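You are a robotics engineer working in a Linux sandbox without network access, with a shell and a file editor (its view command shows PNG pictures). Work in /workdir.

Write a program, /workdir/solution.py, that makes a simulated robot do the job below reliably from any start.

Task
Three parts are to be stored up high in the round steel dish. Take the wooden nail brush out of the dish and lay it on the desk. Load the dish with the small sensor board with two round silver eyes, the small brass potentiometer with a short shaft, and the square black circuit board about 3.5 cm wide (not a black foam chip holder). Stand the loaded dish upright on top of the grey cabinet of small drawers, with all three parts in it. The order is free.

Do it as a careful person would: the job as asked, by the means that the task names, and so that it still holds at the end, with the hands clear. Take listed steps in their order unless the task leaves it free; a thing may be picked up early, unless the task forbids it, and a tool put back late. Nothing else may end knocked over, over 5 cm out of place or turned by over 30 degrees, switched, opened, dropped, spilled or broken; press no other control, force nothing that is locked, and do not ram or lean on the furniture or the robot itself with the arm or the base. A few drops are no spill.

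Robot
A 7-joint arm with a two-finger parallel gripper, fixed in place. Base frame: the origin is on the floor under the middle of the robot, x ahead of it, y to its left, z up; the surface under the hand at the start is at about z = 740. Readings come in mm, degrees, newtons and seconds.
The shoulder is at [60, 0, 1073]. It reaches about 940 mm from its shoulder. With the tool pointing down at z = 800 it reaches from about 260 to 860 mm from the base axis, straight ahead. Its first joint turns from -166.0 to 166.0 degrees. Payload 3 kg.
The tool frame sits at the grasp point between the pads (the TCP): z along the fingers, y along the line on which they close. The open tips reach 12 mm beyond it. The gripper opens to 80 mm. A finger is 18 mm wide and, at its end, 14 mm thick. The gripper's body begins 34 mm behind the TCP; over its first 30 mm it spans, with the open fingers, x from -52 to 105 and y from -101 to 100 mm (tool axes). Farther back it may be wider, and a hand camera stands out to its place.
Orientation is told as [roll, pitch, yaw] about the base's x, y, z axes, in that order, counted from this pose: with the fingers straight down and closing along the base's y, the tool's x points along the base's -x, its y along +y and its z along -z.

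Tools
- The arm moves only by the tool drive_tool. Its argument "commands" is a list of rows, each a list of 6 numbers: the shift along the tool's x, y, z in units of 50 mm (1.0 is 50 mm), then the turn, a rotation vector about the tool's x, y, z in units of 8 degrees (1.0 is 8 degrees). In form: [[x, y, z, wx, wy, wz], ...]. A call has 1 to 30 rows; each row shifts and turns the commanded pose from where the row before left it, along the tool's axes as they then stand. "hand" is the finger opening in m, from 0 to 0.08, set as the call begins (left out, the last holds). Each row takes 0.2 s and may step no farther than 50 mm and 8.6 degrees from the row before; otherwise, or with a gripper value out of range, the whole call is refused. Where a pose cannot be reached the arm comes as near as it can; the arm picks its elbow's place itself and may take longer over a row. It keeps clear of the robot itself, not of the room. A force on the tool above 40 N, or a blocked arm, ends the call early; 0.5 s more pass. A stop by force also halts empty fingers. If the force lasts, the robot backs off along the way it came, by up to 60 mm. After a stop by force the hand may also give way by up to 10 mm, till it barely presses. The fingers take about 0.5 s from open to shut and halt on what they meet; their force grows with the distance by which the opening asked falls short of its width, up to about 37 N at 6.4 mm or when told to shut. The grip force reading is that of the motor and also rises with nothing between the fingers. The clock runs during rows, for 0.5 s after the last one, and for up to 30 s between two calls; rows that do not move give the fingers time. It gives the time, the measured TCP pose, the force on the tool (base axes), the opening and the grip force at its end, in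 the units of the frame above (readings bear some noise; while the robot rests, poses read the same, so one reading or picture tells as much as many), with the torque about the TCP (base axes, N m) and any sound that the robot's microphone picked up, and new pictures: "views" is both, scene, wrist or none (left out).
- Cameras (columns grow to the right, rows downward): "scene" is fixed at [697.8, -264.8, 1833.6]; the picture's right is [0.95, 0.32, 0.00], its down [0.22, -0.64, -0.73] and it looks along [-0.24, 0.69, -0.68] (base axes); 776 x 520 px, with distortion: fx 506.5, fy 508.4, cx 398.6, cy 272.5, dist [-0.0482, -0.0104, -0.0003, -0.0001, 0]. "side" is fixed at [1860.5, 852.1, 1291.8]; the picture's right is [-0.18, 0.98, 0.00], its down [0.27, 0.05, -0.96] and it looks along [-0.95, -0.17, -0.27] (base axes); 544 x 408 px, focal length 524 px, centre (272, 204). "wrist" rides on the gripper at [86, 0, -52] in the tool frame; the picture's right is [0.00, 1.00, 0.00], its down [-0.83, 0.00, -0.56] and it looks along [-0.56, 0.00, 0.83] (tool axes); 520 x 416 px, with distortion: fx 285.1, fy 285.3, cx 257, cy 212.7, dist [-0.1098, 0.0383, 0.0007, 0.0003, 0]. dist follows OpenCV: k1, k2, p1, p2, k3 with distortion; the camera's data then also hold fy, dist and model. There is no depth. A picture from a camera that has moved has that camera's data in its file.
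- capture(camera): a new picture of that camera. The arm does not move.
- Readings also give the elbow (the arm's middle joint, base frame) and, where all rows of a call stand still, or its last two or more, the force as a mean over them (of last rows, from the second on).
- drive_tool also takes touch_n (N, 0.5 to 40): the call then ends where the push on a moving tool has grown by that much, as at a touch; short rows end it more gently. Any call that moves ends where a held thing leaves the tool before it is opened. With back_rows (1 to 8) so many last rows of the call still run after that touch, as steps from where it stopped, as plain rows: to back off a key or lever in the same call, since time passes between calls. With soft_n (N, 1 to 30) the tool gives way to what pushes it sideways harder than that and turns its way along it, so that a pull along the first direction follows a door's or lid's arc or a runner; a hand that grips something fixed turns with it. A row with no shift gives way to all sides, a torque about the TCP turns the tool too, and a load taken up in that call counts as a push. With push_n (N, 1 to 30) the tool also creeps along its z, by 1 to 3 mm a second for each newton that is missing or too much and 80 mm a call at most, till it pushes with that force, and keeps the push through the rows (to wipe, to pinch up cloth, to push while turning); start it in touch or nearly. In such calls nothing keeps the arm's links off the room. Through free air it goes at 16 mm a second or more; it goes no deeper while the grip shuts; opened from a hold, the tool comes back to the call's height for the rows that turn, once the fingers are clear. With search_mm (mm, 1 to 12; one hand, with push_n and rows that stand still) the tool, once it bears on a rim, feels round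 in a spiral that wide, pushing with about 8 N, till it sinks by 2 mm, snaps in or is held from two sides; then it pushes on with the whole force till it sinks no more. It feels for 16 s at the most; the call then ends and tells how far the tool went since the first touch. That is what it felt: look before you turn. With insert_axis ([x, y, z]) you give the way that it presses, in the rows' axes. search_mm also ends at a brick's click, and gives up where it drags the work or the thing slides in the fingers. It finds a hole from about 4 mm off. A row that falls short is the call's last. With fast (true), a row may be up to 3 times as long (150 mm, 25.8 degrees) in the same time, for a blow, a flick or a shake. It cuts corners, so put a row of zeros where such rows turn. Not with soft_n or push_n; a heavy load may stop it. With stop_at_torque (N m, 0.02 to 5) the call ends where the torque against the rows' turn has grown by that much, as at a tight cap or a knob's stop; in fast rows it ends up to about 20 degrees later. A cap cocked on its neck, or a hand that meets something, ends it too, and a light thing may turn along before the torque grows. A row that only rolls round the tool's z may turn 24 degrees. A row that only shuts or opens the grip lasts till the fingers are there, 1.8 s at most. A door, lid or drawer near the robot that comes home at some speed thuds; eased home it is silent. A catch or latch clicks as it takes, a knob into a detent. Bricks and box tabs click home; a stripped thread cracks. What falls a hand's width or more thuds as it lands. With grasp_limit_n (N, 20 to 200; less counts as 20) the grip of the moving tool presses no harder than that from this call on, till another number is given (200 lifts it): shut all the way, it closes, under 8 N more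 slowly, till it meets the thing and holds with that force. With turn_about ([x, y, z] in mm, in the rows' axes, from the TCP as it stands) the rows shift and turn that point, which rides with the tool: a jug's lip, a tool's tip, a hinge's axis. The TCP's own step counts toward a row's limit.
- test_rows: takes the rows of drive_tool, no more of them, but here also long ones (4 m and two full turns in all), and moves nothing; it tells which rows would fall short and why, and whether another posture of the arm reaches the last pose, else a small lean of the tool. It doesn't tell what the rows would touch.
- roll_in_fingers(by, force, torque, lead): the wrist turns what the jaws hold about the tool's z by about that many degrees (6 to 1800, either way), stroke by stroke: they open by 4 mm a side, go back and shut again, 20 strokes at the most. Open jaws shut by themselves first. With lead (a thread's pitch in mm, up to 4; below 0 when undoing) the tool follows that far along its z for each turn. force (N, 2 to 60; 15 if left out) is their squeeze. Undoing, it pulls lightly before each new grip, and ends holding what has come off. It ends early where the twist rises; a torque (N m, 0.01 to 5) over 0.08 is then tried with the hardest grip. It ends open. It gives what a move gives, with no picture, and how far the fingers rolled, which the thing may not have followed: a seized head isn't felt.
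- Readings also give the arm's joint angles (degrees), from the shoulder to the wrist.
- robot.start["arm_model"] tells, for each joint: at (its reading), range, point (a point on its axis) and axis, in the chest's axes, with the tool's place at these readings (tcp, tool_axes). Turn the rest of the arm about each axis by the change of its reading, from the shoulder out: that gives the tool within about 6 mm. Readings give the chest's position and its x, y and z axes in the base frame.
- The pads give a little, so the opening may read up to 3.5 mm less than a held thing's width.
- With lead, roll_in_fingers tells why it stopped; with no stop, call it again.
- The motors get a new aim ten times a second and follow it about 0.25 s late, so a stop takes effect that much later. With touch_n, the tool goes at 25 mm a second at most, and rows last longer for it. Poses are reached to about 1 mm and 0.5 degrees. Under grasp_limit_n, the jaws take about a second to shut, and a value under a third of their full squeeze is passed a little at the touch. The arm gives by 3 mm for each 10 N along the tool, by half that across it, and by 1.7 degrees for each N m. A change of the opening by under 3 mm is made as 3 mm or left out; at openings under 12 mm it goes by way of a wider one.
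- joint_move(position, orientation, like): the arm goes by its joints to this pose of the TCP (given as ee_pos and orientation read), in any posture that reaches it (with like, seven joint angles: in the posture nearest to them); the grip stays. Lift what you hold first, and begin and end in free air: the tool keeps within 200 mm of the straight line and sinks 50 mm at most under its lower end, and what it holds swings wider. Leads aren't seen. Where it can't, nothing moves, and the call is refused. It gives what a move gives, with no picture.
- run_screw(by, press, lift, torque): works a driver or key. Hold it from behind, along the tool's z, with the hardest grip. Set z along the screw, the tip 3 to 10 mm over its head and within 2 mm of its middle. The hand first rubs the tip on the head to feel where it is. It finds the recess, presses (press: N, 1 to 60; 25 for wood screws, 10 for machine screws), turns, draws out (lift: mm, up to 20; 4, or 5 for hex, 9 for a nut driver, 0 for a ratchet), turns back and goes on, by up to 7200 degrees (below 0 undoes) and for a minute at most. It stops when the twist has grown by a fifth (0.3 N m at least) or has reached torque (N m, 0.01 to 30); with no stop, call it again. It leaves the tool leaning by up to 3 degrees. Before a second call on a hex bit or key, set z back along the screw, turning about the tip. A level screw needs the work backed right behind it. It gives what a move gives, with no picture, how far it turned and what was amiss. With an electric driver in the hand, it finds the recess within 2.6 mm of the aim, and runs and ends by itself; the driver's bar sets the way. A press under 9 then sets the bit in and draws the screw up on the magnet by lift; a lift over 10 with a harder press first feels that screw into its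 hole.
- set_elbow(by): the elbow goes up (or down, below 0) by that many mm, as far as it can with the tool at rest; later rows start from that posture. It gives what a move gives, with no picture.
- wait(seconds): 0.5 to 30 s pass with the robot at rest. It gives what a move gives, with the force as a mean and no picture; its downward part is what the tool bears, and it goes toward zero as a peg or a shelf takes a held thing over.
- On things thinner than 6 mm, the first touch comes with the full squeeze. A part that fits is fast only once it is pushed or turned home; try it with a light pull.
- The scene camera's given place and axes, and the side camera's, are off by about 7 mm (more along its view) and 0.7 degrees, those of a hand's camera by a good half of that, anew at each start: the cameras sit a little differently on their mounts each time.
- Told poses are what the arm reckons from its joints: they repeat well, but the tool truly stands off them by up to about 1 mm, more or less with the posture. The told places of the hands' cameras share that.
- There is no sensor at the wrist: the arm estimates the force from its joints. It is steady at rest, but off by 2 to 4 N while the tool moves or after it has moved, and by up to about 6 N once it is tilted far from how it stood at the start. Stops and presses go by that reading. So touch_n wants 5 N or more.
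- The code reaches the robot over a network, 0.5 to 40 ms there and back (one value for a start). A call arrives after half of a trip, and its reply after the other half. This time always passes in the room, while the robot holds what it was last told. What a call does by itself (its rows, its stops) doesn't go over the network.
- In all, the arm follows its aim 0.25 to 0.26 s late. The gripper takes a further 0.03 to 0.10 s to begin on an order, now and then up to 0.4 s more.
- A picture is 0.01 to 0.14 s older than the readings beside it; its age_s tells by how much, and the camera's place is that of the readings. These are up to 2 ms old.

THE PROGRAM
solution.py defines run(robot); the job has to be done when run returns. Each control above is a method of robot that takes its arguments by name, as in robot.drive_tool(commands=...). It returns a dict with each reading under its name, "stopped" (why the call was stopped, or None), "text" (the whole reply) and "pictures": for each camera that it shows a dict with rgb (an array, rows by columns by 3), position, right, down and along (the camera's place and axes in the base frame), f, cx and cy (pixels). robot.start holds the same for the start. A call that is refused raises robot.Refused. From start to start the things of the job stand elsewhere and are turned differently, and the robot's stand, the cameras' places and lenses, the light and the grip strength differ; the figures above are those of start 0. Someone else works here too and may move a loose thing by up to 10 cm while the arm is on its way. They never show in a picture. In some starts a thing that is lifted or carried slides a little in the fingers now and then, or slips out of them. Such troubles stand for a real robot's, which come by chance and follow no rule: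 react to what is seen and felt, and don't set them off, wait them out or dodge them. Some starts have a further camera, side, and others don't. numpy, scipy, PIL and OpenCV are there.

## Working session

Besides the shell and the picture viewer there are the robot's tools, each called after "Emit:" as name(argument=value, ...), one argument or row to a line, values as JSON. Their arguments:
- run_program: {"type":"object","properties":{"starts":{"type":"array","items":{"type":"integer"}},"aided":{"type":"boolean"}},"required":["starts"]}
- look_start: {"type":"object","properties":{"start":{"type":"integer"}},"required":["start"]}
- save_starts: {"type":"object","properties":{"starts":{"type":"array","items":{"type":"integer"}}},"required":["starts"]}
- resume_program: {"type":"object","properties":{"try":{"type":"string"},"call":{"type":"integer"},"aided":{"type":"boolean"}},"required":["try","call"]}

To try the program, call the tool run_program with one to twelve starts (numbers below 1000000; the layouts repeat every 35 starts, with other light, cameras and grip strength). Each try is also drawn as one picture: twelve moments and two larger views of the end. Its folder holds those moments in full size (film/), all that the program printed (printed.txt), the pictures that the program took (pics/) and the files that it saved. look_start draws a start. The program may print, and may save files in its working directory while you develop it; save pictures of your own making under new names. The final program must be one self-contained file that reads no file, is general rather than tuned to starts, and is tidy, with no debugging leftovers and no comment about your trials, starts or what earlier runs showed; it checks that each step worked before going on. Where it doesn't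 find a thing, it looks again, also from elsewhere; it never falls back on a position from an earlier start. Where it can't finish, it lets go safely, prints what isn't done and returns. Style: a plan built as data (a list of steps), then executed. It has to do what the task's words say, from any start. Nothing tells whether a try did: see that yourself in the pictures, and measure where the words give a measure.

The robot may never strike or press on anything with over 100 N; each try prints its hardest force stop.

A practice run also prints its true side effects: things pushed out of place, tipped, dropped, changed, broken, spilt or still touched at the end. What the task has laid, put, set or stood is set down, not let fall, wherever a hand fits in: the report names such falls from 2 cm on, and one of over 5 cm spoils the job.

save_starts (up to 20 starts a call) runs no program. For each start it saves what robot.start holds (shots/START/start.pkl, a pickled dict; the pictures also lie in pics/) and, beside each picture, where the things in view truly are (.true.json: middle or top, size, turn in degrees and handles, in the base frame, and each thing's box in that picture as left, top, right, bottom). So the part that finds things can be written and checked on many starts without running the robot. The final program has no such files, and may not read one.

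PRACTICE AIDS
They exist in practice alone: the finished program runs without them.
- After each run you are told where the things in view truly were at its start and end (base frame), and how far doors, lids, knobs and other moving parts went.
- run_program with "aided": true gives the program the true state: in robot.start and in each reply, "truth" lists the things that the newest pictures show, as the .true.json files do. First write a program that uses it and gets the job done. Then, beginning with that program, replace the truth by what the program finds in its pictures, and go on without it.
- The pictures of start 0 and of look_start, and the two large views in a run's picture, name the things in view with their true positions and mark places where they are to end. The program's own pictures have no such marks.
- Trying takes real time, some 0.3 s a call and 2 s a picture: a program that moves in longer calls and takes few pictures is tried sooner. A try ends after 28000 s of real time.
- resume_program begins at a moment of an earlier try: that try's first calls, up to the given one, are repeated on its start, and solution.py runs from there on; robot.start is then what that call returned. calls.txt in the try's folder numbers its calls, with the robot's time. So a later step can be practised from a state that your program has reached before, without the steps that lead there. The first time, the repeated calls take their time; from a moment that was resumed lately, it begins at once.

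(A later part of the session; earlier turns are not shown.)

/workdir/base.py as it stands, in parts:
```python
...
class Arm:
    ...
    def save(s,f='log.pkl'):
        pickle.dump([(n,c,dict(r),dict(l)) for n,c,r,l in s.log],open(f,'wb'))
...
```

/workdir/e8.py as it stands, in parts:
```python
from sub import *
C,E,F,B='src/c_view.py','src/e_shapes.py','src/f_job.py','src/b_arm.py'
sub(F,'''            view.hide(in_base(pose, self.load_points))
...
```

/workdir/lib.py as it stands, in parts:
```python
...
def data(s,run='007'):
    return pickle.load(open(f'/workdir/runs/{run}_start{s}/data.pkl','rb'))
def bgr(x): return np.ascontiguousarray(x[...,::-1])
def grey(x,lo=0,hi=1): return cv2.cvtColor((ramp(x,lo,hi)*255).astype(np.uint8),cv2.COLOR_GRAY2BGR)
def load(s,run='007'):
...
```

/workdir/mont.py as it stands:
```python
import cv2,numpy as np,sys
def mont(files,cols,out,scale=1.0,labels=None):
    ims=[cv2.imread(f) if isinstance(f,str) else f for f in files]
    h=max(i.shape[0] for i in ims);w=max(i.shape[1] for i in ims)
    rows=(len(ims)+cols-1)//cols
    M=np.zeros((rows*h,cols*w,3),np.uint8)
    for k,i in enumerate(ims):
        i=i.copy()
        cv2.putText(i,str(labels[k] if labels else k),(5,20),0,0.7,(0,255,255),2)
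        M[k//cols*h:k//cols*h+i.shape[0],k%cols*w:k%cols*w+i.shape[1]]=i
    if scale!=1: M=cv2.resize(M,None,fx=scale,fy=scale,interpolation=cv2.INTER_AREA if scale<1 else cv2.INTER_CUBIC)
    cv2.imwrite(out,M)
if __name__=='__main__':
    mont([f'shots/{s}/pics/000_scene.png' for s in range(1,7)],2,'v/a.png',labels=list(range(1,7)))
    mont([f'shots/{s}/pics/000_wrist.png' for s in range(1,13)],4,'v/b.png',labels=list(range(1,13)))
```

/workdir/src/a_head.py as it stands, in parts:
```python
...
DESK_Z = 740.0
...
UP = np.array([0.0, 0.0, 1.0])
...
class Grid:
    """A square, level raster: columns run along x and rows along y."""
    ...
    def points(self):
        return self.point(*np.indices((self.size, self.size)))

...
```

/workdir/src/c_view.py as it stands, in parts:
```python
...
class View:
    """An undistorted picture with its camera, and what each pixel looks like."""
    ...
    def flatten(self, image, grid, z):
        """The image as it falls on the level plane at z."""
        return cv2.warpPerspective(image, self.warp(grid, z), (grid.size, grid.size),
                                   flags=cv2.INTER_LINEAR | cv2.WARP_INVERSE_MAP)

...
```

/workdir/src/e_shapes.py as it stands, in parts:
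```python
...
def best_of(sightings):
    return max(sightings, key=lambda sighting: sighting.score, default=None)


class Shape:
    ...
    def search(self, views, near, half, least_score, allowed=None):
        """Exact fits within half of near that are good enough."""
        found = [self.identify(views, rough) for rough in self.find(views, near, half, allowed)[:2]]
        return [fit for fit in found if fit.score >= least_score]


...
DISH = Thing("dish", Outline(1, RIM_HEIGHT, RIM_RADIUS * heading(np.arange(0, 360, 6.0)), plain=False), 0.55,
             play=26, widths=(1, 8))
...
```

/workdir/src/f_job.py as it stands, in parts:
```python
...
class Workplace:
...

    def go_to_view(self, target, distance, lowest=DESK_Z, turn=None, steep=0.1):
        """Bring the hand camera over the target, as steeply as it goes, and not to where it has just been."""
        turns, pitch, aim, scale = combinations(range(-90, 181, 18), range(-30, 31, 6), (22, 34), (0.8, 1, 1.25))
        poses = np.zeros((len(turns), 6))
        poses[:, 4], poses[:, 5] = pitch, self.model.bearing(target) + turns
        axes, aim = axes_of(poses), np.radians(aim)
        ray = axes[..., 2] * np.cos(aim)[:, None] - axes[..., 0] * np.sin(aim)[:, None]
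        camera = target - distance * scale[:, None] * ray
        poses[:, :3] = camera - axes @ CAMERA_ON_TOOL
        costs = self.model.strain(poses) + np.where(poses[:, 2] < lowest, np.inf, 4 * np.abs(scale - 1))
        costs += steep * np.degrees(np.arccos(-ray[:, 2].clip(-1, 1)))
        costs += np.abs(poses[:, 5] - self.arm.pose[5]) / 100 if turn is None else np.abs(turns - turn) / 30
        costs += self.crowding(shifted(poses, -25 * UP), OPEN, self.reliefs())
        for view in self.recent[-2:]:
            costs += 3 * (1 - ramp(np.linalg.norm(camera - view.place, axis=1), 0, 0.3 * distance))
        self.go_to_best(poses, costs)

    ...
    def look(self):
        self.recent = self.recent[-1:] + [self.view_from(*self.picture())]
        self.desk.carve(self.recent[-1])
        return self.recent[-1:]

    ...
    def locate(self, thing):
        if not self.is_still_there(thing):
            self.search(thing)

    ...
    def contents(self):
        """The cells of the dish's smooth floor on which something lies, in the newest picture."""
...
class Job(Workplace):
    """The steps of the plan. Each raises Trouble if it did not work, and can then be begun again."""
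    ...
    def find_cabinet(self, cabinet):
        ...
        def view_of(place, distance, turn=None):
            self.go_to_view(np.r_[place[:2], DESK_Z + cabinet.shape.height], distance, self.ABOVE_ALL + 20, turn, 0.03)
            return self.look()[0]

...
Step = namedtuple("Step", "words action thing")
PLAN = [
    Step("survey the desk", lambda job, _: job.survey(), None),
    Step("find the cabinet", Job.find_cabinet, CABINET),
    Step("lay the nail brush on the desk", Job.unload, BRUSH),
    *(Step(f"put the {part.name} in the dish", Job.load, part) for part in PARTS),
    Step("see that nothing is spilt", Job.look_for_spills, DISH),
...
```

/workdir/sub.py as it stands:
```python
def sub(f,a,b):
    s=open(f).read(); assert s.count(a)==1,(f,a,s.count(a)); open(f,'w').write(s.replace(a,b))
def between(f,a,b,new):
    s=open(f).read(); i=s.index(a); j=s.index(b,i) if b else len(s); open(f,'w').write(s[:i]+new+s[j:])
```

```bash
cd /workdir; cat src/c_view.py src/d_desk.py src/e_shapes.py
```

```text
# ---------------------------------------------------------------- pictures

def colour_channels(rgb):
    """Warmth (red over blue), tint (green over the others) and brightness, all as logarithms."""
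    log = np.log(blur(rgb, 0.7) + 8)
    red, green, blue = log.transpose(2, 0, 1)
    return np.dstack([red - blue, green - 0.55 * red - 0.45 * blue, log.mean(2)])


def wood_colour(rgb):
    """The colour channels of the desk: the commonest bright and warm colour in the picture."""
    pixels = colour_channels(rgb).reshape(-1, 3)
    pixels = pixels[np.abs(pixels[:, 1] - 0.035) < 0.06]
    votes, edges = np.histogram(pixels[:, 0], 65, (0.25, 0.9), weights=np.exp(2 * pixels[:, 2]))
    warmth = edges[np.argmax(ndimage.gaussian_filter1d(votes, 4) * np.exp(5 * edges[1:]))]
    pixels = pixels[np.abs(pixels[:, 0] - warmth) < 0.06]
    return np.median(pixels[pixels[:, 2] > np.median(pixels[:, 2])], axis=0)


class View:
    """An undistorted picture with its camera, and what each pixel looks like."""

    BORDER = 20

    def __init__(self, picture, wood):
        axes = np.column_stack([picture[name] for name in ("right", "down", "along")])
        self.axes = Rotation.from_matrix(axes).as_matrix()
        self.place = np.array(picture["position"], float)
        lens = np.array([[picture["f"], 0, picture["cx"]], [0, picture.get("fy", picture["f"]), picture["cy"]],
                         [0, 0, 1.0]])
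        self.lens = lens + [[0, 0, self.BORDER], [0, 0, self.BORDER], [0, 0, 0]]
        rows, cols = picture["rgb"].shape[:2]
        maps = cv2.initUndistortRectifyMap(lens, np.array(picture.get("dist", np.zeros(5)), float), None, self.lens,
                                           (cols + 2 * self.BORDER, rows + 2 * self.BORDER), cv2.CV_32FC1)
        self.rgb = cv2.remap(picture["rgb"], *maps, cv2.INTER_CUBIC, borderMode=cv2.BORDER_REPLICATE)
        self.seen = (cv2.remap(np.ones((rows, cols), np.float32), *maps, cv2.INTER_LINEAR) > 0.99).astype(np.float32)
        self.colour = colour_channels(self.rgb)
        light = self.colour[..., 2]
        self.detail = blur(np.abs(blur(light, 0.6) - blur(light, 1.8)), 1.5)
        self.looks = self.classify(wood)

    def classify(self, wood):
        """Compare each pixel with the wood round about it, which follows shadows and sheen."""
        overall = change = self.colour - wood
        for tolerance in ([0.13, 0.05, 0.8], [0.09, 0.05, 0.5], [0.08, 0.05, 0.4]):
            bare = cv2.erode((np.abs(change) < tolerance).all(2).astype(np.float32), np.ones((7, 7)))
            weighted = np.dstack([self.colour * bare[..., None], bare])
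            coarse = cv2.resize(weighted, None, fx=0.25, fy=0.25, interpolation=cv2.INTER_AREA)
            local = cv2.resize(blur(coarse, 3) + 0.03 * blur(coarse, 12), bare.shape[::-1])
            change = self.colour - (local[..., :3] + 0.001 * wood) / (local[..., 3:] + 0.001)
        warmth, tint, light = change.transpose(2, 0, 1)
        solid = np.maximum.reduce([ramp(-warmth, 0.07, 0.25), ramp(warmth, 0.12, 0.3), ramp(-light, 0.35, 0.85),
                                   ramp(np.abs(tint), 0.05, 0.11)])
        return {"solid": solid, "wood": 1 - solid, "lit wood": (1 - solid) * (overall[..., 2] > -0.55),
                "brass": ramp(warmth, 0.08, 0.3) * ramp(tint, 0.0, 0.07), "rough": ramp(self.detail, 0.012, 0.045),
                "beech": ramp(overall[..., 0], -0.12, 0.33) * (1 - ramp(np.abs(overall[..., 1]), 0.07, 0.13))}

    def pixels(self, points):
        ray = (points - self.place) @ self.axes @ self.lens.T
        return ray[..., :2] / np.maximum(ray[..., 2:], 1e-3)

    def share_seen(self, points):
        return ndimage.map_coordinates(self.seen, self.pixels(points)[:, ::-1].T, order=0).mean()

    def hide(self, corners):
        """Leave out what lies behind this convex body."""
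        outline = cv2.convexHull(self.pixels(corners).clip(-3000, 3000).astype(np.int32))
        cv2.fillConvexPoly(self.seen, outline, 0)

    def cast(self, points, z):
        """Where the points are seen against the level plane at z."""
        ray = points - self.place
        return self.place[:2] + ray[..., :2] * (z - self.place[2]) / ray[..., 2:]

    def warp(self, grid, z):
        """The homography from a grid's cells, at the height z, to the pixels."""
        to_world = np.array([[grid.step, 0, grid.origin[0]], [0, grid.step, grid.origin[1]], [0, 0, z]])
        to_world[:, 2] -= self.place
        return self.lens @ self.axes.T @ to_world

    def flatten(self, image, grid, z):
        """The image as it falls on the level plane at z."""
        return cv2.warpPerspective(image, self.warp(grid, z), (grid.size, grid.size),
                                   flags=cv2.INTER_LINEAR | cv2.WARP_INVERSE_MAP)

    def edges(self, grid, z):
        """The colour's slope on the level plane at z: its square, and that as a vector with its angle doubled."""
        pixel = np.linalg.norm(self.place - np.r_[grid.middle, z]) / self.lens[0, 0] / grid.step
        flat = blur(self.flatten(blur(self.colour, min(1.0, 0.5 / pixel)), grid, z), max(0.8, 0.7 * pixel))
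        dy, dx = np.array(np.gradient(flat, axis=(0, 1))) * max(1, pixel)
        return (dx * dx + dy * dy).sum(2), np.dstack([(dx * dx - dy * dy).sum(2), 2 * (dx * dy).sum(2)])


def first_sight(robot):
    """The views of the start, each with the wood colour that it shows round about the place under the hand."""
    under, views = Grid(robot.start["ee_pos"], 260, 4.0), []
    for name in ("scene", "wrist"):
        view = View(robot.start["pictures"][name], np.zeros(3))
        view.looks = view.classify(wood_colour(view.flatten(view.rgb * view.seen[..., None], under, DESK_Z)))
        views.append(view)
    return views


def mount_shift(views, pose, opening):
    """How far the hand camera sits from its told place, in its own axes, judged by the two dark finger pads."""
    view, backlit = views[-1], np.max([view.colour[..., 2] for view in views], 0)
    pads = in_base(pose, [PAD_MIDDLE * (1, side, 1) + (0, side * opening / 2, 0) for side in (-1, 1)])
    across = []
    for col, row in np.rint(view.pixels(pads)).astype(int):
        window = backlit[row - 60:row + 61, col - 60:col + 61]
        dark = blur(ramp(np.percentile(window, 70) - window, 0.35, 0.6), 13)[30:-30, 30:-30]
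        down, right = ndimage.center_of_mass(np.maximum(dark - 0.93 * dark.max(), 1e-9))
        ray = view.axes @ np.linalg.solve(view.lens, [col - 30 + right, row - 30 + down, 1])
        across.append(np.eye(3) - np.outer(ray, ray) / (ray @ ray))
    place = np.linalg.solve(across[0] + across[1], across[0] @ pads[0] + across[1] @ pads[1])
    return ((place - view.place) @ view.axes).clip(-12, 12)


# ---------------------------------------------------------------- the desk and the room above it

def finger_points(opening, sides=(-1, 1)):
    """Points on the fingers, in the tool's frame."""
    return np.vstack([lattice((-9, 0, 9), side * (opening / 2 + np.linspace(inner, outer, 3)), [z]) for side in sides
                      for z, inner, outer in ((TIP, 0, 14), (-2, 0, 16), (-16, 4, 27), (-30, 10, 40))])


def hand_points(opening):
    """Points on the underside of the fingers, the gripper's body, its camera and the wrist."""
    return np.vstack([
        finger_points(opening),
        lattice(np.linspace(-27, 27, 4), np.linspace(-94, 94, 13), [-34]),
        lattice((-33, -11, 11, 33), (-101, 101), [-40]),
        lattice((-52, -40), (-22, 0, 22), [-42]),
        lattice((75, 94), (-22, 0, 22), [-46]), lattice([106], (-22, 0, 22), [-55]),
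        110 * heading(np.arange(0, 360, 30.0)) - 140 * UP])


class Relief:
    """Heights over the desk, to judge how near a pose comes to things."""

    MARGINS = (3, 8, 16)
    WEIGHTS = (0.3, 0.08, 0.02)

    def __init__(self, grid, heights):
        grown = [cv2.dilate(heights.astype(np.float32), disc(margin / grid.step)) for margin in self.MARGINS]
        self.grid, self.tops = grid, [np.where(layer > 0, DESK_Z + layer, -np.inf) for layer in grown]

    def crowding(self, points):
        """A cost for each set of points: 0 if all are well clear, high if any is inside something."""
        cells = self.grid.cells(points)
        depths = [top[cells] - points[..., 2] for top in self.tops]
        nearness = sum(weight * ramp(depth, -margin, 8).sum(-1)
                       for depth, margin, weight in zip(depths, self.MARGINS, self.WEIGHTS))
        return nearness + 3 * ramp(depths[0], 0, 8).max(-1)


def bare_wood(grid, views, share):
    """The largest stretch of the desk's plane that this share of the views shows as wood."""
    wood = sum(view.flatten(view.looks["lit wood"] * view.seen, grid, DESK_Z) for view in views)
    seen = sum(view.flatten(view.seen, grid, DESK_Z) for view in views)
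    labels, count = ndimage.label(ndimage.binary_opening(wood > share * np.maximum(seen, 1), np.ones((9, 9))))
    if not count:
        raise Trouble("the desk is not in sight")
    return labels == 1 + np.argmax(np.bincount(labels.ravel())[1:])


class Desk:
    """The desk's outline, and the space above it that the pictures have shown to be empty."""

    LEVELS = np.r_[np.arange(0, 72, 4), np.arange(80, 330, 20)].astype(float)
    LOW = LEVELS < 72

    def __init__(self, grid, views):
        self.grid = grid
        corners = cv2.boxPoints(cv2.minAreaRect(grid.points()[bare_wood(grid, views, 0.55)].astype(np.float32)))
        self.top = grid.draw([corners])
        self.middle = grid.draw([0.72 * corners + 0.28 * corners.mean(0)]) > 0.5
        self.core = cv2.erode(self.top, disc(2)) > 0.5
        self.inner = ndimage.distance_transform_edt(self.core) * grid.step > 45
        away, self.nearest = ndimage.distance_transform_edt(~self.core, return_indices=True)
        self.away = away * grid.step
        self.empty = np.zeros((len(self.LEVELS), grid.size, grid.size), bool)
        self.doubtful = np.zeros_like(self.empty)

    def carve(self, view):
        """All that lies on a line of sight to bare wood is empty; what lies beside the desk is disregarded."""
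        over = cv2.warpPerspective(self.core.astype(np.float32), view.warp(self.grid, DESK_Z), view.seen.shape[::-1])
        view.looks["solid"] = over * view.looks["solid"] + 0.35 * (1 - over)
        wood = cv2.erode((view.looks["wood"] > 0.6) * view.seen, np.ones((2, 2)))
        layers = np.dstack([wood, over * view.seen])
        for empty, doubtful, level in zip(self.empty, self.doubtful, DESK_Z + self.LEVELS):
            if level < view.place[2] - 40:
                flat = view.flatten(layers, self.grid, level) > 0.7
                empty |= flat[..., 0]
                doubtful |= flat[..., 1]

    def clear(self, sighting):
        """Take a thing of known shape out of the record of unknown ones."""
        self.empty[:, cv2.dilate(self.grid.draw([sighting.corners()]), disc(8 / self.grid.step)) > 0.5] = True

    def heights(self):
        """How high unknown things may stand or hang over each cell; beyond the edge, as high as at the edge."""
        tops = np.r_[self.LEVELS, self.LEVELS[-1]].astype(np.float32)
        standing = tops[np.cumprod(~self.empty, 0, dtype=np.uint8).sum(0)]
        hanging = ((self.doubtful & ~self.empty)[self.LOW] * tops[1:][self.LOW, None, None]).max(0)
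        return np.maximum(standing, hanging * self.inner)[tuple(self.nearest)] * (self.away < 200)


# ---------------------------------------------------------------- shapes and how they are found

def box(half_x, half_y, low, high):
    return lattice((-half_x, half_x), (-half_y, half_y), (low, high))


def post(radius, low, high, x=0.0, y=0.0):
    """An upright cylinder."""
    ring = radius * heading(np.arange(0, 360, 20.0)) + (x, y, 0)
    return np.vstack([ring + low * UP, ring + high * UP])


def roller(radius, first, last, z):
    """A cylinder that lies along y."""
    return post(radius, first, last, y=z)[:, [0, 2, 1]]


@dataclass
class Sighting:
    """A shape's foot point and turn, and how well it fits the pictures there."""
    shape: "Shape"
    place: np.ndarray
    yaw: float
    score: float

    def corners(self):
        return self.shape.corners @ turn_z(self.yaw).T + self.place


def best_of(sightings):
    return max(sightings, key=lambda sighting: sighting.score, default=None)


class Shape:
    """Something to be matched against pictures, on level ground at a known height."""

    radius, height, period, guesses = 0.0, 0.0, 360, 1

    def fit(self, views, near, half, step, yaws):
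        grid = Grid(near, half + self.radius + 12, step)
        scores = self.scores(views, grid, near[2], yaws)
        scores[:, np.abs(grid.points() - near[:2]).max(2) > half] = -1
        best = np.argmax(scores.max((1, 2)))
        return Sighting(self, np.r_[grid.best(scores[best]), near[2]], yaws[best], float(scores[best].max()))

    def find(self, views, near, half, allowed=None):
        """Sightings within half of near, the best first."""
        grid = Grid(near, half + self.radius + 12, max(4.0, self.radius / 30))
        promise = self.promise(views, grid, near[2])
        wanted = (promise == ndimage.maximum_filter(promise, 7)) & (np.abs(grid.points() - near[:2]).max(2) <= half)
        if allowed:
            wanted &= allowed(grid.points())
        spots = grid.points()[wanted][np.argsort(-promise[wanted])[:self.guesses]]
        doubt = np.clip(self.radius / 2, 14, 24)
        found = [self.fit(views, np.r_[spot, near[2]], doubt, grid.step / 2, self.turns) for spot in spots]
        return sorted(found, key=lambda sighting: -sighting.score)

    def refine(self, views, rough):
        yaws = rough.yaw + np.linspace(-0.7, 0.7, 11) * self.period / len(self.turns)
        return self.fit(views, rough.place, 5, 0.5 + self.radius / 150, yaws)

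    def identify(self, views, rough):
        """The exact fit, with all doubts about a rough one settled."""
        return self.refine(views, rough)

    def search(self, views, near, half, least_score, allowed=None):
        """Exact fits within half of near that are good enough."""
        found = [self.identify(views, rough) for rough in self.find(views, near, half, allowed)[:2]]
        return [fit for fit in found if fit.score >= least_score]


class Body(Shape):
    """Convex pieces, matched by their silhouettes; each layer is (weight, look, pieces)."""

    def __init__(self, period, *layers):
        self.period, self.turns, self.guesses = period, np.arange(0, period, 12.0), 8
        self.layers = layers
        self.corners = np.vstack([piece for _, _, pieces in layers for piece in pieces])
        self.radius, self.height = np.hypot(*self.corners[:, :2].T).max(), self.corners[:, 2].max()

    def promise(self, views, grid, ground):
        """High where a blob of the right size and look lies."""
        level, size = ground + self.height / 2, self.radius / grid.step
        total, count = 0.0, 0.2
        for view in views:
            look = sum(weight * view.looks[name] for weight, name, _ in self.layers)
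            look, seen = view.flatten(look, grid, level), view.flatten(view.seen, grid, level)
            seen *= np.linalg.norm(grid.points() - view.place[:2], axis=2) < 1.2 * (view.place[2] - level)
            total += seen * (blur(look, 0.4 * size) - 1.3 * blur(look, 1.1 * size))
            count += seen
        return total / count

    def scores(self, views, grid, ground, yaws):
        """In the nearest view: the look inside the silhouette less that in a band round it."""
        level, centre = ground + self.height / 2, np.r_[grid.middle, ground]
        views = [view for view in views if view.share_seen(centre + post(0.8 * self.radius, 0, self.height)) > 0.9]
        scores = np.zeros((len(yaws), grid.size, grid.size), np.float32)
        if not views:
            return scores
        view = min(views, key=lambda view: np.linalg.norm(view.place - centre))
        patch = Grid(centre, self.radius + 0.6 * self.height + 6, grid.step)
        for weight, name, pieces in self.layers:
            look = view.flatten(view.looks[name], grid, level)
            for score, yaw in zip(scores, yaws):
                inside = patch.draw([view.cast(piece @ turn_z(yaw).T + centre, level) for piece in pieces])
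                round_it = cv2.dilate(inside, disc(4.5 / grid.step)) - inside
                kernel = inside / inside.sum() - round_it / round_it.sum()
                score += weight * cv2.filter2D(look, -1, kernel)
        return scores


class Board(Body):
    """The nearly square circuit board: wider than a foam chip holder, and not bare round a single chip."""

    FOAM = Body(180, (1, "solid", [box(13, 17, 0, 8)]))

    def identify(self, views, rough):
        """Its rows of components run along its x; they tell its turn better than its sides do."""
        turned = [replace(rough, yaw=rough.yaw + quarter) for quarter in (0, 90)]
        grid = Grid(rough.place, 12, 0.7)
        strength, direction = views[-1].edges(grid, rough.place[2] + 6)
        grain = (direction / (strength[..., None] + 0.1 ** 2)).mean((0, 1))
        best = max((self.refine(views, guess) for guess in turned),
                   key=lambda fit: fit.score - 0.5 * grain @ heading(2 * fit.yaw)[:2])
        foam = best_of(self.FOAM.refine(views, guess) for guess in turned)
        is_board = best.score > foam.score - 0.02 and self.speck_spread(views[-1], best.place) > 4.6
        return best if is_board else replace(best, score=0.0)

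    @staticmethod
    def speck_spread(view, place):
        """How far the bright specks on it spread, in the direction where that is least."""
        grid = Grid(place, 24, 0.5)
        light = blur(view.flatten(view.colour[..., 2].copy(), grid, place[2] + 6), 0.8)
        specks = ramp(cv2.morphologyEx(light, cv2.MORPH_TOPHAT, disc(5)), 0.08, 0.2)
        on_it = np.linalg.norm(grid.points() - place[:2], axis=2) < 15
        return np.sqrt(np.linalg.eigvalsh(np.cov(grid.points()[on_it].T, aweights=specks[on_it] + 1e-4))[0])


class Outline(Shape):
    """A level, closed line at a height, matched by the edges along it and, if it is plain, by their lack within."""

    def __init__(self, period, height, corners, plain):
        self.period, self.turns, self.guesses = period, np.arange(0, period, 4.0), 4
        self.height, self.corners, self.plain = height, corners, plain
        self.radius = np.hypot(*corners[:, :2].T).max()
        sides = np.roll(corners, -1, 0) - corners
        self.points = np.vstack([corner + np.arange(0, 1, 1 / np.linalg.norm(side))[:, None] * side
                                 for corner, side in zip(corners, sides)])

    def promise(self, views, grid, ground):
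        return self.scores(views, grid, ground, self.turns).max(0)

    def scores(self, views, grid, ground, yaws):
        level, total, count = ground + self.height, 0.0, 0.1
        for view in views:
            strength, direction = view.edges(grid, level)
            busy = np.maximum(strength / (strength + 0.05 ** 2), view.flatten(view.looks["wood"], grid, level))
            seen = cv2.erode(view.flatten(view.seen, grid, level), np.ones((5, 5)))[..., None]
            total += seen * np.dstack([direction / (strength[..., None] + 0.02 ** 2), busy])
            count += seen
        along_x, along_diagonal, busy = cv2.split(((total + (0, 0, 0.03)) / count).astype(np.float32))
        patch, scores = Grid((0, 0), self.radius + 4, grid.step), []
        for yaw in yaws:
            points = self.points @ turn_z(yaw).T
            dx, dy, _ = (np.roll(points, -1, 0) - points).T
            line = np.zeros((patch.size, patch.size, 3), np.float32)
            np.add.at(line, patch.cells(points), -heading(2 * np.degrees(np.arctan2(dy, dx))) / len(points))
            within = patch.draw([0.85 * points])
            scores.append(cv2.filter2D(along_x, -1, line[..., 0]) + cv2.filter2D(along_diagonal, -1, line[..., 1])
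                          - (cv2.filter2D(busy, -1, within / within.sum()) if self.plain else 0))
        return np.array(scores)


# ---------------------------------------------------------------- the things of the job

@dataclass(frozen=True)
class Thing:
    """How a thing is told and taken.

    It has to fit its shape with least_score; after a fall it may look like one of the fallen shapes instead.
    The fingers close along its y if they can, leaning by no more than easy_lean. They open by play more than it is
    wide, and by pins more on each side where they close along its x. Their tips go to tip_height over its foot, or
    to leeway above that, and must end between the two widths. If it swings down in them, it reaches to hang below
    the TCP. Lying flat, it covers area.
    """
    name: str
    shape: Shape
    least_score: float
    fallen: tuple = ()
    play: float = 16.0
    pins: float = 0.0
    easy_lean: float = 10.0
    tip_height: float = 0.0
    leeway: float = 5.0
    widths: tuple = ()
    hang: float = 0.0
    area: float = 0.0


RIM_RADIUS, RIM_HEIGHT, FLOOR_RADIUS, FLOOR_HEIGHT, WALL_LEAN = 74.0, 42.0, 58.0, 14.0, 20.0
RIM_GRIP = (RIM_RADIUS - 3.7, RIM_HEIGHT - 7.5)
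BRUSH_WOOD = np.vstack([post(10, 0, 12, x, y) for x in (-37, 37) for y in (-8, 8)])
BRUSH_ON_BACK = Body(180, (0.15, "beech", [BRUSH_WOOD]), (0.75, "rough", [box(38, 12, 19, 34)]))
BRUSH_ON_SIDES = [Body(180, (0.9, "beech", [box(45, 9, 6, 35) - (0, 8 * side, 0)]),
                       (0.3, "rough", [box(39, 7, 8, 32) + (0, 10 * side, 0)])) for side in (-1, 1)]
SENSOR_PIECES = [box(10, 22.5, 0, 3), post(8, 0, 14, y=-13.3), post(8, 0, 14, y=13.3)]
BOARD_PIECES = [box(16, 17, 0, 2), box(12, 9, 0, 8)]
POT_PIECES = [roller(8.3, -10.5, -2.5, 8.3), roller(3.3, -2.5, 10.5, 8)]

CABINET = Thing("cabinet", Outline(180, 300, box(200, 80, 0, 0)[[0, 2, 6, 4]], plain=True), 0.42)
DISH = Thing("dish", Outline(1, RIM_HEIGHT, RIM_RADIUS * heading(np.arange(0, 360, 6.0)), plain=False), 0.55,
             play=26, widths=(1, 8))
BRUSH = Thing("nail brush", Body(180, (1, "beech", [BRUSH_WOOD + 22 * UP])), 0.21, (BRUSH_ON_BACK, *BRUSH_ON_SIDES),
              play=22, tip_height=12, leeway=12, widths=(24, 44), hang=90)
SENSOR = Thing("sensor board", Body(180, (1, "solid", SENSOR_PIECES)), 0.66,
               (Body(180, (0.5, "solid", SENSOR_PIECES)),), pins=7, tip_height=1.5, widths=(10, 48), area=900)
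BOARD = Thing("black board", Board(180, (1, "solid", BOARD_PIECES)), 0.68,
              (Body(180, (0.46, "solid", BOARD_PIECES)),), easy_lean=4, tip_height=-5, leeway=10, widths=(14, 37),
              area=1050)
POT = Thing("potentiometer", Body(360, (0.6, "solid", POT_PIECES), (0.4, "brass", POT_PIECES[:1])), 0.48,
            (Body(360, (0.46, "solid", POT_PIECES)),), pins=9, tip_height=2, widths=(6, 26), area=220)
PARTS = (SENSOR, BOARD, POT)
FALLEN_SCORE = 0.25
```

```bash
cd /workdir; cat lib.py t12.py t15.py debug.py mk.sh lg.sh; ls runs 2>/dev/null | tail -30; ls
```

```text
import glob,pickle,time,sys
exec(''.join(open(f).read() for f in sorted(glob.glob('/workdir/src/[a-e]_*.py'))))
from mont import mont
def data(s,run='007'):
    return pickle.load(open(f'/workdir/runs/{run}_start{s}/data.pkl','rb'))
def bgr(x): return np.ascontiguousarray(x[...,::-1])
def grey(x,lo=0,hi=1): return cv2.cvtColor((ramp(x,lo,hi)*255).astype(np.uint8),cv2.COLOR_GRAY2BGR)
def load(s,run='007'):
    d=data(s,run); L=d['log']; wood=wood_colour(np.vstack([l['pic']['rgb'] for l in L[:5]])); vs=[View(l['pic'],wood) for l in L]
    e=mount_shift(vs[:5],L[4]['pose'],L[4]['width'])
    for v,l in zip(vs,L):
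        v.place=v.place+v.axes@e; v.name=l['name']; v.pose=l['pose']
        for side in (-1,1): v.hide(in_base(l['pose'],finger_points(l['width'],[side])*[1.3,1,1]))
    K=Kinematics(d['start']); desk=Desk(Grid(K.shoulder,REACH+140,4.0),vs[:5])
    for v in vs: desk.carve(v)
    d['desk']=desk
    return d,vs,e
def inframe(v,img,c,yaw,z,half,step):
    g=Grid(c,half*1.42,step); f=v.flatten(img,g,z); n=g.size//2
    M=cv2.getRotationMatrix2D((n,n),yaw,1); f=cv2.warpAffine(f,M,(g.size,g.size)); k=int(half/step)
    return f[n-k:n+k+1,n-k:n+k+1]
def views_of(run):
    d=pickle.load(open(f'/workdir/runs/{run}/data.pkl','rb')); out=[]
    for (pic,pose,w),held in d['pics']:
        v=View(pic,d['wood']); v.place=v.place+v.axes@d['mount']; v.pose=pose
        for side in (-1,1): v.hide(in_base(pose,finger_points(w,[side])*(1.4,1,1)))
        out.append(v)
    return d,out
def fake_job(run,n=6):
    G={}; exec(''.join(open(f).read() for f in sorted(glob.glob('/workdir/src/[a-z]_*.py'))),G)
    d=pickle.load(open(f'/workdir/runs/{run}/data.pkl','rb'))
    class R: start=d['start']
    j=G['Job'](R); j.wood,j.mount=d['wood'],d['mount']
    j.overview=[j.view_from(*p) for p,h in d['pics'][:n]]; j.desk=G['Desk'](j.grid,j.overview[:6])
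    for v in j.overview: j.desk.carve(v)
    p=d['pics'][n-1][0]; j.arm.reply=dict(ee_pos=list(p[1][:3]),orientation=list(p[1][3:]),width=p[2])
    return G,j,d
from lib import *
B=Grid((0,0),100,2.0)
def cont(v,place,t):
    detail=v.flatten(v.detail,Grid(place,100,2.0),place[2]+18)
    floor=np.linalg.norm(B.points(),axis=2)<50
    marked=floor&(detail>t+3*np.percentile(detail[floor],25))
    return ndimage.binary_opening(ndimage.binary_fill_holes(ndimage.binary_closing(marked,disc(2))),disc(1))
for run in sorted(glob.glob('runs/019_*')+glob.glob('runs/02[013]_*')+glob.glob('runs/016_*')):
    d=pickle.load(open(run+'/data.pkl','rb')); out=[]
    for r in d['rec']:
        if r[0]=='cover':
            v=View(d['pics'][r[1]][0][0],d['wood']); v.place=v.place+v.axes@d['mount']
            out.append('/'.join(str(cont(v,r[2],t).sum()*4//100) for t in (0.005,0.012,0.02)))
    print(run[5:8],run[14:],' '.join(out))
from lib import *
L=[]
for run in ('026_start111','026_start112'):
    d,vs=views_of(run)
    for r in [r for r in d['rec'] if r[0]=='cover'][1:4]:
        v=vs[r[1]]; g=Grid(r[2],80,0.66); z=r[2][2]+18
        a=bgr(v.flatten(v.rgb,g,z)); m=cv2.resize(r[3][10:-10,10:-10].astype(np.uint8),a.shape[:2],interpolation=0)
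        b=grey(v.flatten(v.detail,g,z),0,0.05); b[m>0,0]=0
        L.append(np.vstack([a,b]))
mont(L,6,'v/a.png',1.0)


# ---- development logging (not part of the final program)
import pickle, time
_LOG, _REC = [], []
def _say(job, *a): _LOG.append('%6.1f ' % job.arm.reply['t'] + ' '.join(str(x) for x in a))
def _r(x, n=0): return np.round(x, n).tolist() if n else np.rint(x).astype(int).tolist()
def _wrap(cls, name, fmt):
    f = getattr(cls, name)
    def g(self, *a, **k):
        try: out = f(self, *a, **k)
        except Exception as e:
            _say(_J[0], name, 'RAISED', repr(e), _r(_J[0].arm.pose), _r(_J[0].arm.reply['joint angles']), _J[0].arm.reply.get('stopped')); raise
        m = fmt(self, out, *a, **k)
        if m: _say(_J[0], name, m)
        return out
    setattr(cls, name, g)
_J = []
_S = lambda s: None if s is None else (_r(s.place), round(float(s.yaw)), round(s.score, 2)) + tuple(f'F{i}' for t in (BRUSH,) + PARTS for i, f in enumerate(t.fallen) if f is s.shape)
_wrap(Workplace, 'spot', lambda j, o, t, *a: f'{t.name} {_S(o)}')
_wrap(Workplace, 'confirm', lambda j, o, t: f'{t.name} {_r(o,1)} {_S(j.known[t])}')
_wrap(Workplace, 'guesses', lambda j, o, t, *a: f'{t.name} {[_r(p[:2]) for p in o]}')
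_wrap(Workplace, 'contents', lambda j, o: (_REC.append(('cover', len(_PICS) - 1, j.known[DISH].place, o)), f'{o.sum()*4} new {(o & ~ndimage.binary_dilation(j.cover, disc(2))).sum()*4}')[1])
_wrap(Workplace, 'go_to_best', lambda j, o, p, c, **k: f'{_r(j.arm.pose)} cost {c[o]:.1f} q {_r(j.arm.reply["joint angles"])}')
_wrap(Workplace, 'route_to', lambda j, o, *a: 'NONE' if o is None else f'via {[_r(p[:3]) for p in o[:-1]]}' if len(o) > 1 else '')
_wrap(Workplace, 'survey', lambda j, o: f'mount {_r(j.mount,1)}')
_wrap(Arm, 'feel', lambda a, o, p: f'{o} at {_r(a.pose[:3],1)} aim {_r(p[:3],1)} F {a.reply["ft_force"]} w {a.width}')
_wrap(Arm, 'set_fingers', lambda a, o, w: f'{w:.0f} -> {a.width}')
_wrap(Arm, 'can_follow', lambda a, o, p: '' if o else 'NO')
_wrap(Job, 'lay_over', lambda j, o: f'{_r(j.arm.pose)} F {j.arm.reply["ft_force"]} w {j.arm.width}')
_wrap(Arm, 'move', lambda *a, **k: '')
_wrap(Job, 'grasps', lambda j, o, t: (_REC.append(('grasp', len(_PICS) - 1, t.name, j.known[t].place, j.reliefs(without=t)[0].tops[0].astype(np.float16), o[0][np.argmin(o[2])], o[1][np.argmin(o[2])], o[2].min())), '')[1])
_PICS = []
_wrap(Workplace, 'picture', lambda j, o: (_PICS.append((o, j.arm.holding)), f'#{len(_PICS)-1}')[1])
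_init = Job.__init__
def _init2(self, robot): _init(self, robot); _J.append(self)
Job.__init__ = _init2
_run = run
class _Spy:
    def __init__(self, robot): self._r = robot
    def __getattr__(self, name):
        f = getattr(self._r, name)
        if name not in ('drive_tool', 'set_elbow', 'joint_move'): return f
        def g(**k):
            o = f(**k)
            if o['stopped'] and not ('touch_n' in k and 'as was asked' in o['stopped']) or 'thud' in o['text'] or 'sound' in o['text']:
                _LOG.append('%6.1f STOP %s %s | %s' % (o['t'], name, {a: b for a, b in k.items() if a != 'commands'}, (o['stopped'] or '')[:90] + ' | ' + ' '.join(l for l in o['text'].splitlines() if 'thud' in l or 'sound' in l)[:90]))
            return o
        return g
def run(robot):
    robot = _Spy(robot)
    t = time.process_time()
    try: _run(robot)
    finally:
        j = _J[0]; _LOG.append('cpu %.0f' % (time.process_time() - t))
        open('log.txt', 'w').write('\n'.join(_LOG) + '\n')
        pickle.dump(dict(pics=_PICS, rec=_REC, wood=j.wood, mount=j.mount, start=dict(robot.start)), open('data.pkl', 'wb'))
#!/bin/sh
cd /workdir; cat src/[a-z]_*.py $1 > solution.py; python -c "import solution" && wc -l solution.py
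#!/bin/sh
# compact log: lg.sh run [from-pattern]
awk '/ picture /{printf " %s",$3; next}{printf "\n%s",$0}' runs/$1/log.txt | sed -e 's/go_to_best/go/' -e 's/, /,/g' -e 's/set_fingers/grip/' -e 's/Trouble//' -e 's/^ *//' | sed -n "/${2:-mount}/,\$p" | cut -c1-175
019_start54
019_start55
019_start56
019_start57
019_start58
020_start49
020_start55
020_start58
021_start25
021_start26
022_start58
023_start27
023_start28
023_start29
024_start28
024_start30
024_start31
024_start33
025_start31
025_start34
025_start43
025_start58
026_start105
026_start106
026_start107
026_start108
026_start109
026_start110
026_start111
026_start112
base.py
collect.py
debug.py
e1.py
e2.py
e3.py
e4.py
e5.py
e6.py
e7.py
e8.py
ex.sh
foam.pkl
fp0.txt
fp1.txt
kin.py
lg.sh
lib.py
mk.sh
mks.sh
mont.py
pics
r.pkl
runs
sab.py
shots
solution.py
src
src_019
start0
sub.py
t1.py
t10.py
t11.py
t12.py
t13.py
t14.py
t15.py
t2.py
t3.py
t4.py
t5.py
t6.py
t7.py
t8.py
t9.py
tab.py
v
```

```bash
cd /workdir; cat > t16.py <<'EOF'
from lib import *
B=Grid((0,0),100,2.0); floor=np.linalg.norm(B.points(),axis=2)<50
rows=[]
for run in sorted(glob.glob('runs/019_*')+glob.glob('runs/02[0-6]_*')):
    try: d=pickle.load(open(run+'/data.pkl','rb'))
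    except Exception as e: continue
    out=[]
    for r in d['rec']:
        if r[0]=='cover':
            v=View(d['pics'][r[1]][0][0],d['wood']); v.place=v.place+v.axes@d['mount']
            ray=r[2]+[0,0,14]-v.place; tilt=np.degrees(np.arctan2(np.hypot(*ray[:2]),-ray[2]))
            az=np.degrees(np.arctan2(ray[1],ray[0]))
            f=v.flatten(v.rgb,Grid(r[2],100,2.0),r[2][2]+18).astype(float)
            sat=(f.min(2)[floor]>235).mean()
            out.append(f'{tilt:.0f}/{np.median(f.mean(2)[floor]):.0f}/{r[3].sum()*4//100}')
            rows.append((tilt,az,np.median(f.mean(2)[floor]),sat))
    print(run[5:8],run[14:],' '.join(out))
np.save('glare.npy',rows)
EOF
python t16.py
```

```text
019 44 2/254/12 2/254/29 2/252/37 2/91/40
019 45 3/140/23 2/254/32 2/254/38 8/76/39
019 49 2/246/11 2/252/11 2/252/29 2/255/33 7/77/39
019 52 0/255/12 1/255/25 1/255/31 6/74/40
019 53 2/255/0 2/255/0 3/255/9 3/254/16 3/244/32 4/122/48 9/72/33
019 54 0/255/8 1/254/26 0/254/29 7/86/42
019 55 0/255/10 1/255/26 1/250/26 1/253/26 1/242/35 7/91/39
019 56 1/253/8 2/116/37 2/246/42 1/81/38
019 57 2/255/13 4/251/31 2/254/30 7/77/35
019 58 
020 49 2/227/24 2/251/19 2/251/9 1/253/9 1/249/27 2/251/32 7/78/39
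020 55 1/250/20 2/255/9 1/255/9 1/254/28 2/250/32 7/83/39
020 58 1/234/22 14/104/15 2/147/30 14/94/24 2/154/31 14/91/25
021 25 2/225/22 2/97/13 3/116/22 2/223/27 1/231/32 2/235/27 7/63/37
021 26 2/209/23 3/100/47 3/245/11 2/251/28 3/244/30 3/254/36 3/74/39
023 27 0/241/26 1/125/16 1/239/0 1/216/14 1/240/15 2/231/32 1/231/28 1/125/46 6/82/41
023 28 2/248/25 2/255/0 1/255/0 2/251/0 2/255/3
023 29 2/241/23 3/255/0 2/255/0 3/252/0 3/255/0
024 28 2/246/14 2/254/20 2/254/22 2/254/20 2/254/24 1/255/1 15/116/16 2/250/26 2/255/21 6/82/36
024 30 1/251/17 2/113/23 1/254/15 2/254/31 2/254/37 7/85/38
024 31 2/205/17 2/240/39 2/238/0 2/250/0
024 33 1/251/12 2/236/39 4/140/6 2/254/8 2/254/21 3/233/36 7/91/37
025 31 2/226/18 14/91/22 2/244/26 14/78/24 3/239/15 2/228/29 2/229/33 7/65/32
025 34 2/216/13 2/127/10 1/215/9 2/220/26 2/238/24 9/76/32
025 43 2/251/14 3/173/23 3/255/7 2/255/21 3/255/20 2/90/37
025 58 1/230/17 14/102/19 2/134/24 2/246/7 2/247/24 2/239/27 2/67/37
026 105 1/238/20 2/117/19 1/254/6 1/254/23 2/244/33 4/254/24 8/70/33
026 106 2/227/17 2/252/11 2/254/21 2/252/27 8/85/39
026 107 1/212/16 2/252/6 1/252/20 1/248/19 7/76/33
026 108 2/220/17 3/253/9 3/254/21 3/129/36 8/85/34
026 109 2/238/15 2/234/6 3/236/20 3/230/22 3/83/37
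026 110 3/230/15 3/232/14 3/251/29 3/233/32 8/73/35
026 111 1/251/12 2/255/2 15/128/16 1/254/16 1/242/35 2/107/38
026 112 2/249/19 1/254/2 2/254/0 2/254/3 1/254/20 2/235/35 2/81/36
```

```bash
cd /workdir; cat > t16.py <<'EOF'
from lib import *
B=Grid((0,0),100,2.0); floor=np.linalg.norm(B.points(),axis=2)<50
rows=[]
for run in sorted(glob.glob('runs/019_*')+glob.glob('runs/02[0-6]_*')):
    try: d=pickle.load(open(run+'/data.pkl','rb'))
    except Exception as e: continue
    for r in d['rec']:
        if r[0]=='cover':
            v=View(d['pics'][r[1]][0][0],d['wood']); v.place=v.place+v.axes@d['mount']
            ray=r[2]+[0,0,14]-v.place; ray/=np.linalg.norm(ray); ax=v.axes[:,2]
            T=lambda u: np.degrees(np.arctan2(np.hypot(*u[:2]),-u[2]))
            f=v.flatten(v.rgb,Grid(r[2],100,2.0),r[2][2]+18).astype(float)
            rows.append((T(ray),T(ax),T(ray+ax),r[2][2],np.median(f.mean(2)[floor]),r[3].sum()*4, d['pics'][r[1]][0][1][4],v.place[2]-r[2][2]))
rows=np.array(rows); np.save('glare.npy',rows)
import collections
D=collections.defaultdict(list)
for r in rows: D[(int(r[3]>900),round(r[6]),round(r[1]),round(r[0]/4)*4)].append(int(r[4]))
for k in sorted(D): print('cab,pitch,axis,ray',k,len(D[k]),np.percentile(D[k],[0,50,100]))
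EOF
python t16.py
```

```text
cab,pitch,axis,ray (0, 18, 16, 4) 4 [100. 195. 250.]
cab,pitch,axis,ray (0, 18, 16, 12) 1 [90. 90. 90.]
cab,pitch,axis,ray (0, 18, 16, 16) 6 [ 78.   97.5 128. ]
cab,pitch,axis,ray (0, 18, 17, 16) 1 [103. 103. 103.]
cab,pitch,axis,ray (0, 24, 10, 0) 82 [112.  250.5 255. ]
cab,pitch,axis,ray (0, 24, 10, 4) 54 [ 97.  242.5 255. ]
cab,pitch,axis,ray (0, 24, 11, 0) 11 [211. 243. 254.]
cab,pitch,axis,ray (0, 24, 11, 4) 5 [230. 252. 255.]
cab,pitch,axis,ray (1, 24, 10, 0) 3 [67. 90. 91.]
cab,pitch,axis,ray (1, 24, 10, 4) 4 [ 73.  82. 106.]
cab,pitch,axis,ray (1, 24, 11, 0) 1 [81. 81. 81.]
cab,pitch,axis,ray (1, 30, 4, 4) 1 [73. 73. 73.]
cab,pitch,axis,ray (1, 30, 4, 8) 20 [63. 77. 91.]
```

```bash
cd /workdir; cat > t17.py <<'EOF'
from lib import *
B=Grid((0,0),100,2.0); floor=np.linalg.norm(B.points(),axis=2)<50
L=[]
for run in sorted(glob.glob('runs/019_*')+glob.glob('runs/02[0-6]_*')):
    try: d=pickle.load(open(run+'/data.pkl','rb'))
    except Exception as e: continue
    for r in d['rec']:
        if r[0]=='cover' and r[2][2]<800:
            v=View(d['pics'][r[1]][0][0],d['wood']); v.place=v.place+v.axes@d['mount']
            ray=r[2]+[0,0,14]-v.place; ray/=np.linalg.norm(ray)
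            T=lambda u: np.degrees(np.arctan2(np.hypot(*u[:2]),-u[2]))
            if T(ray)>8:
                s=best_of(DISH.shape.search([v],r[2],130,0)); b=best_of(BRUSH.shape.search([v],r[2]+14*UP,40,0))
                print(run,round(T(ray)),round(s.score,2),b and round(b.score,2),r[3].sum()*4)
                g=Grid(r[2],80,0.66); z=r[2][2]+18
                a=bgr(v.flatten(v.rgb,g,z)); m=cv2.resize(r[3][10:-10,10:-10].astype(np.uint8),a.shape[:2],interpolation=0)
                b=grey(v.flatten(v.detail,g,z),0,0.05); b[m>0,0]=0
                L.append(np.vstack([a,b]))
mont(L,4,'v/a.png',0.9)
EOF
python t17.py; grep -h "spot dish" runs/026_*/log.txt | awk '{print $NF}' | tr -d ')' | sort | uniq -c | tr '\n' ' '
```

```text
runs/020_start58 14 0.8 0.66 1544
runs/020_start58 14 0.79 0.37 2436
runs/020_start58 14 0.8 0.38 2536
runs/024_start28 15 0.76 None 1696
runs/025_start31 14 0.81 0.38 2240
runs/025_start31 14 0.82 0.31 2468
runs/025_start58 14 0.8 0.43 1980
runs/026_start111 15 0.81 None 1644
      1 0.75       1 0.76       1 0.78       6 0.79      14 0.8      16 0.81      10 0.82       5 0.83 
```

View /workdir/v/a.png

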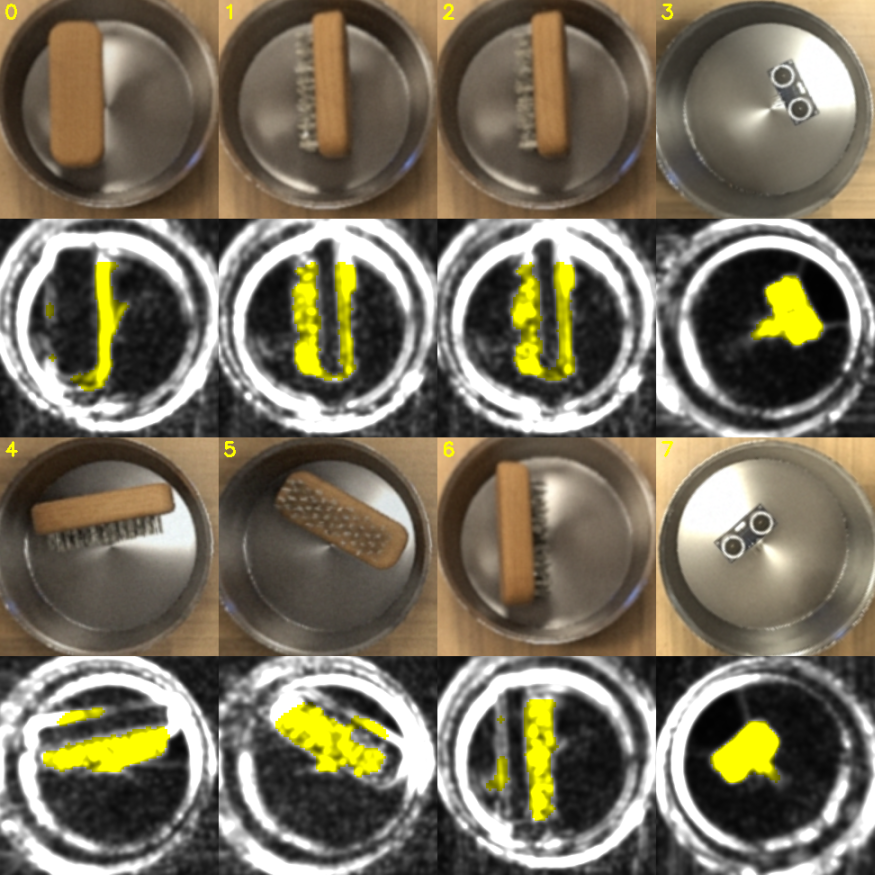

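```bash
cd /workdir; cp -r src src_026; python - <<'EOF'
from sub import sub
f='src/f_job.py'
sub(f,'''    def go_to_view(self, target, distance, lowest=DESK_Z, turn=None, steep=0.1):
        """Bring the hand camera over the target, as steeply as it goes, and not to where it has just been."""''',
'''    def go_to_view(self, target, distance, lowest=DESK_Z, turn=None, slant=0, strict=0.1):
        """Have the hand camera look at the target, about so far off the vertical, and not from where it just was."""''')
sub(f,'''costs += steep * np.degrees(np.arccos(-ray[:, 2].clip(-1, 1)))''','''costs += strict * np.abs(np.degrees(np.arccos(-ray[:, 2].clip(-1, 1))) - slant)''')
sub(f,'''            self.go_to_view(np.r_[place[:2], DESK_Z + cabinet.shape.height], distance, self.ABOVE_ALL + 20, turn, 0.03)
''','''            top = np.r_[place[:2], DESK_Z + cabinet.shape.height]
            self.go_to_view(top, distance, self.ABOVE_ALL + 20, turn, strict=0.03)
''')
EOF
cat > exp1.py <<'EOF'

_hg = Job.has_gained
def _many(self):
    for sl in (16, 22, 28, 34):
        self.go_to_view(self.known[DISH].place + 18 * UP, 270, slant=sl, strict=0.5); self.look(); self.contents()
def _hg2(self, part):
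    out = _hg(self, part); _many(self); return out
Job.has_gained = _hg2
def _empty(job, _):
    job.locate(DISH); job.contents(); _many(job)
PLAN.insert(3, Step('empty', _empty, None)); del PLAN[-3:]
EOF
./mk.sh "debug.py exp1.py"
```

```text
1245 solution.py
```

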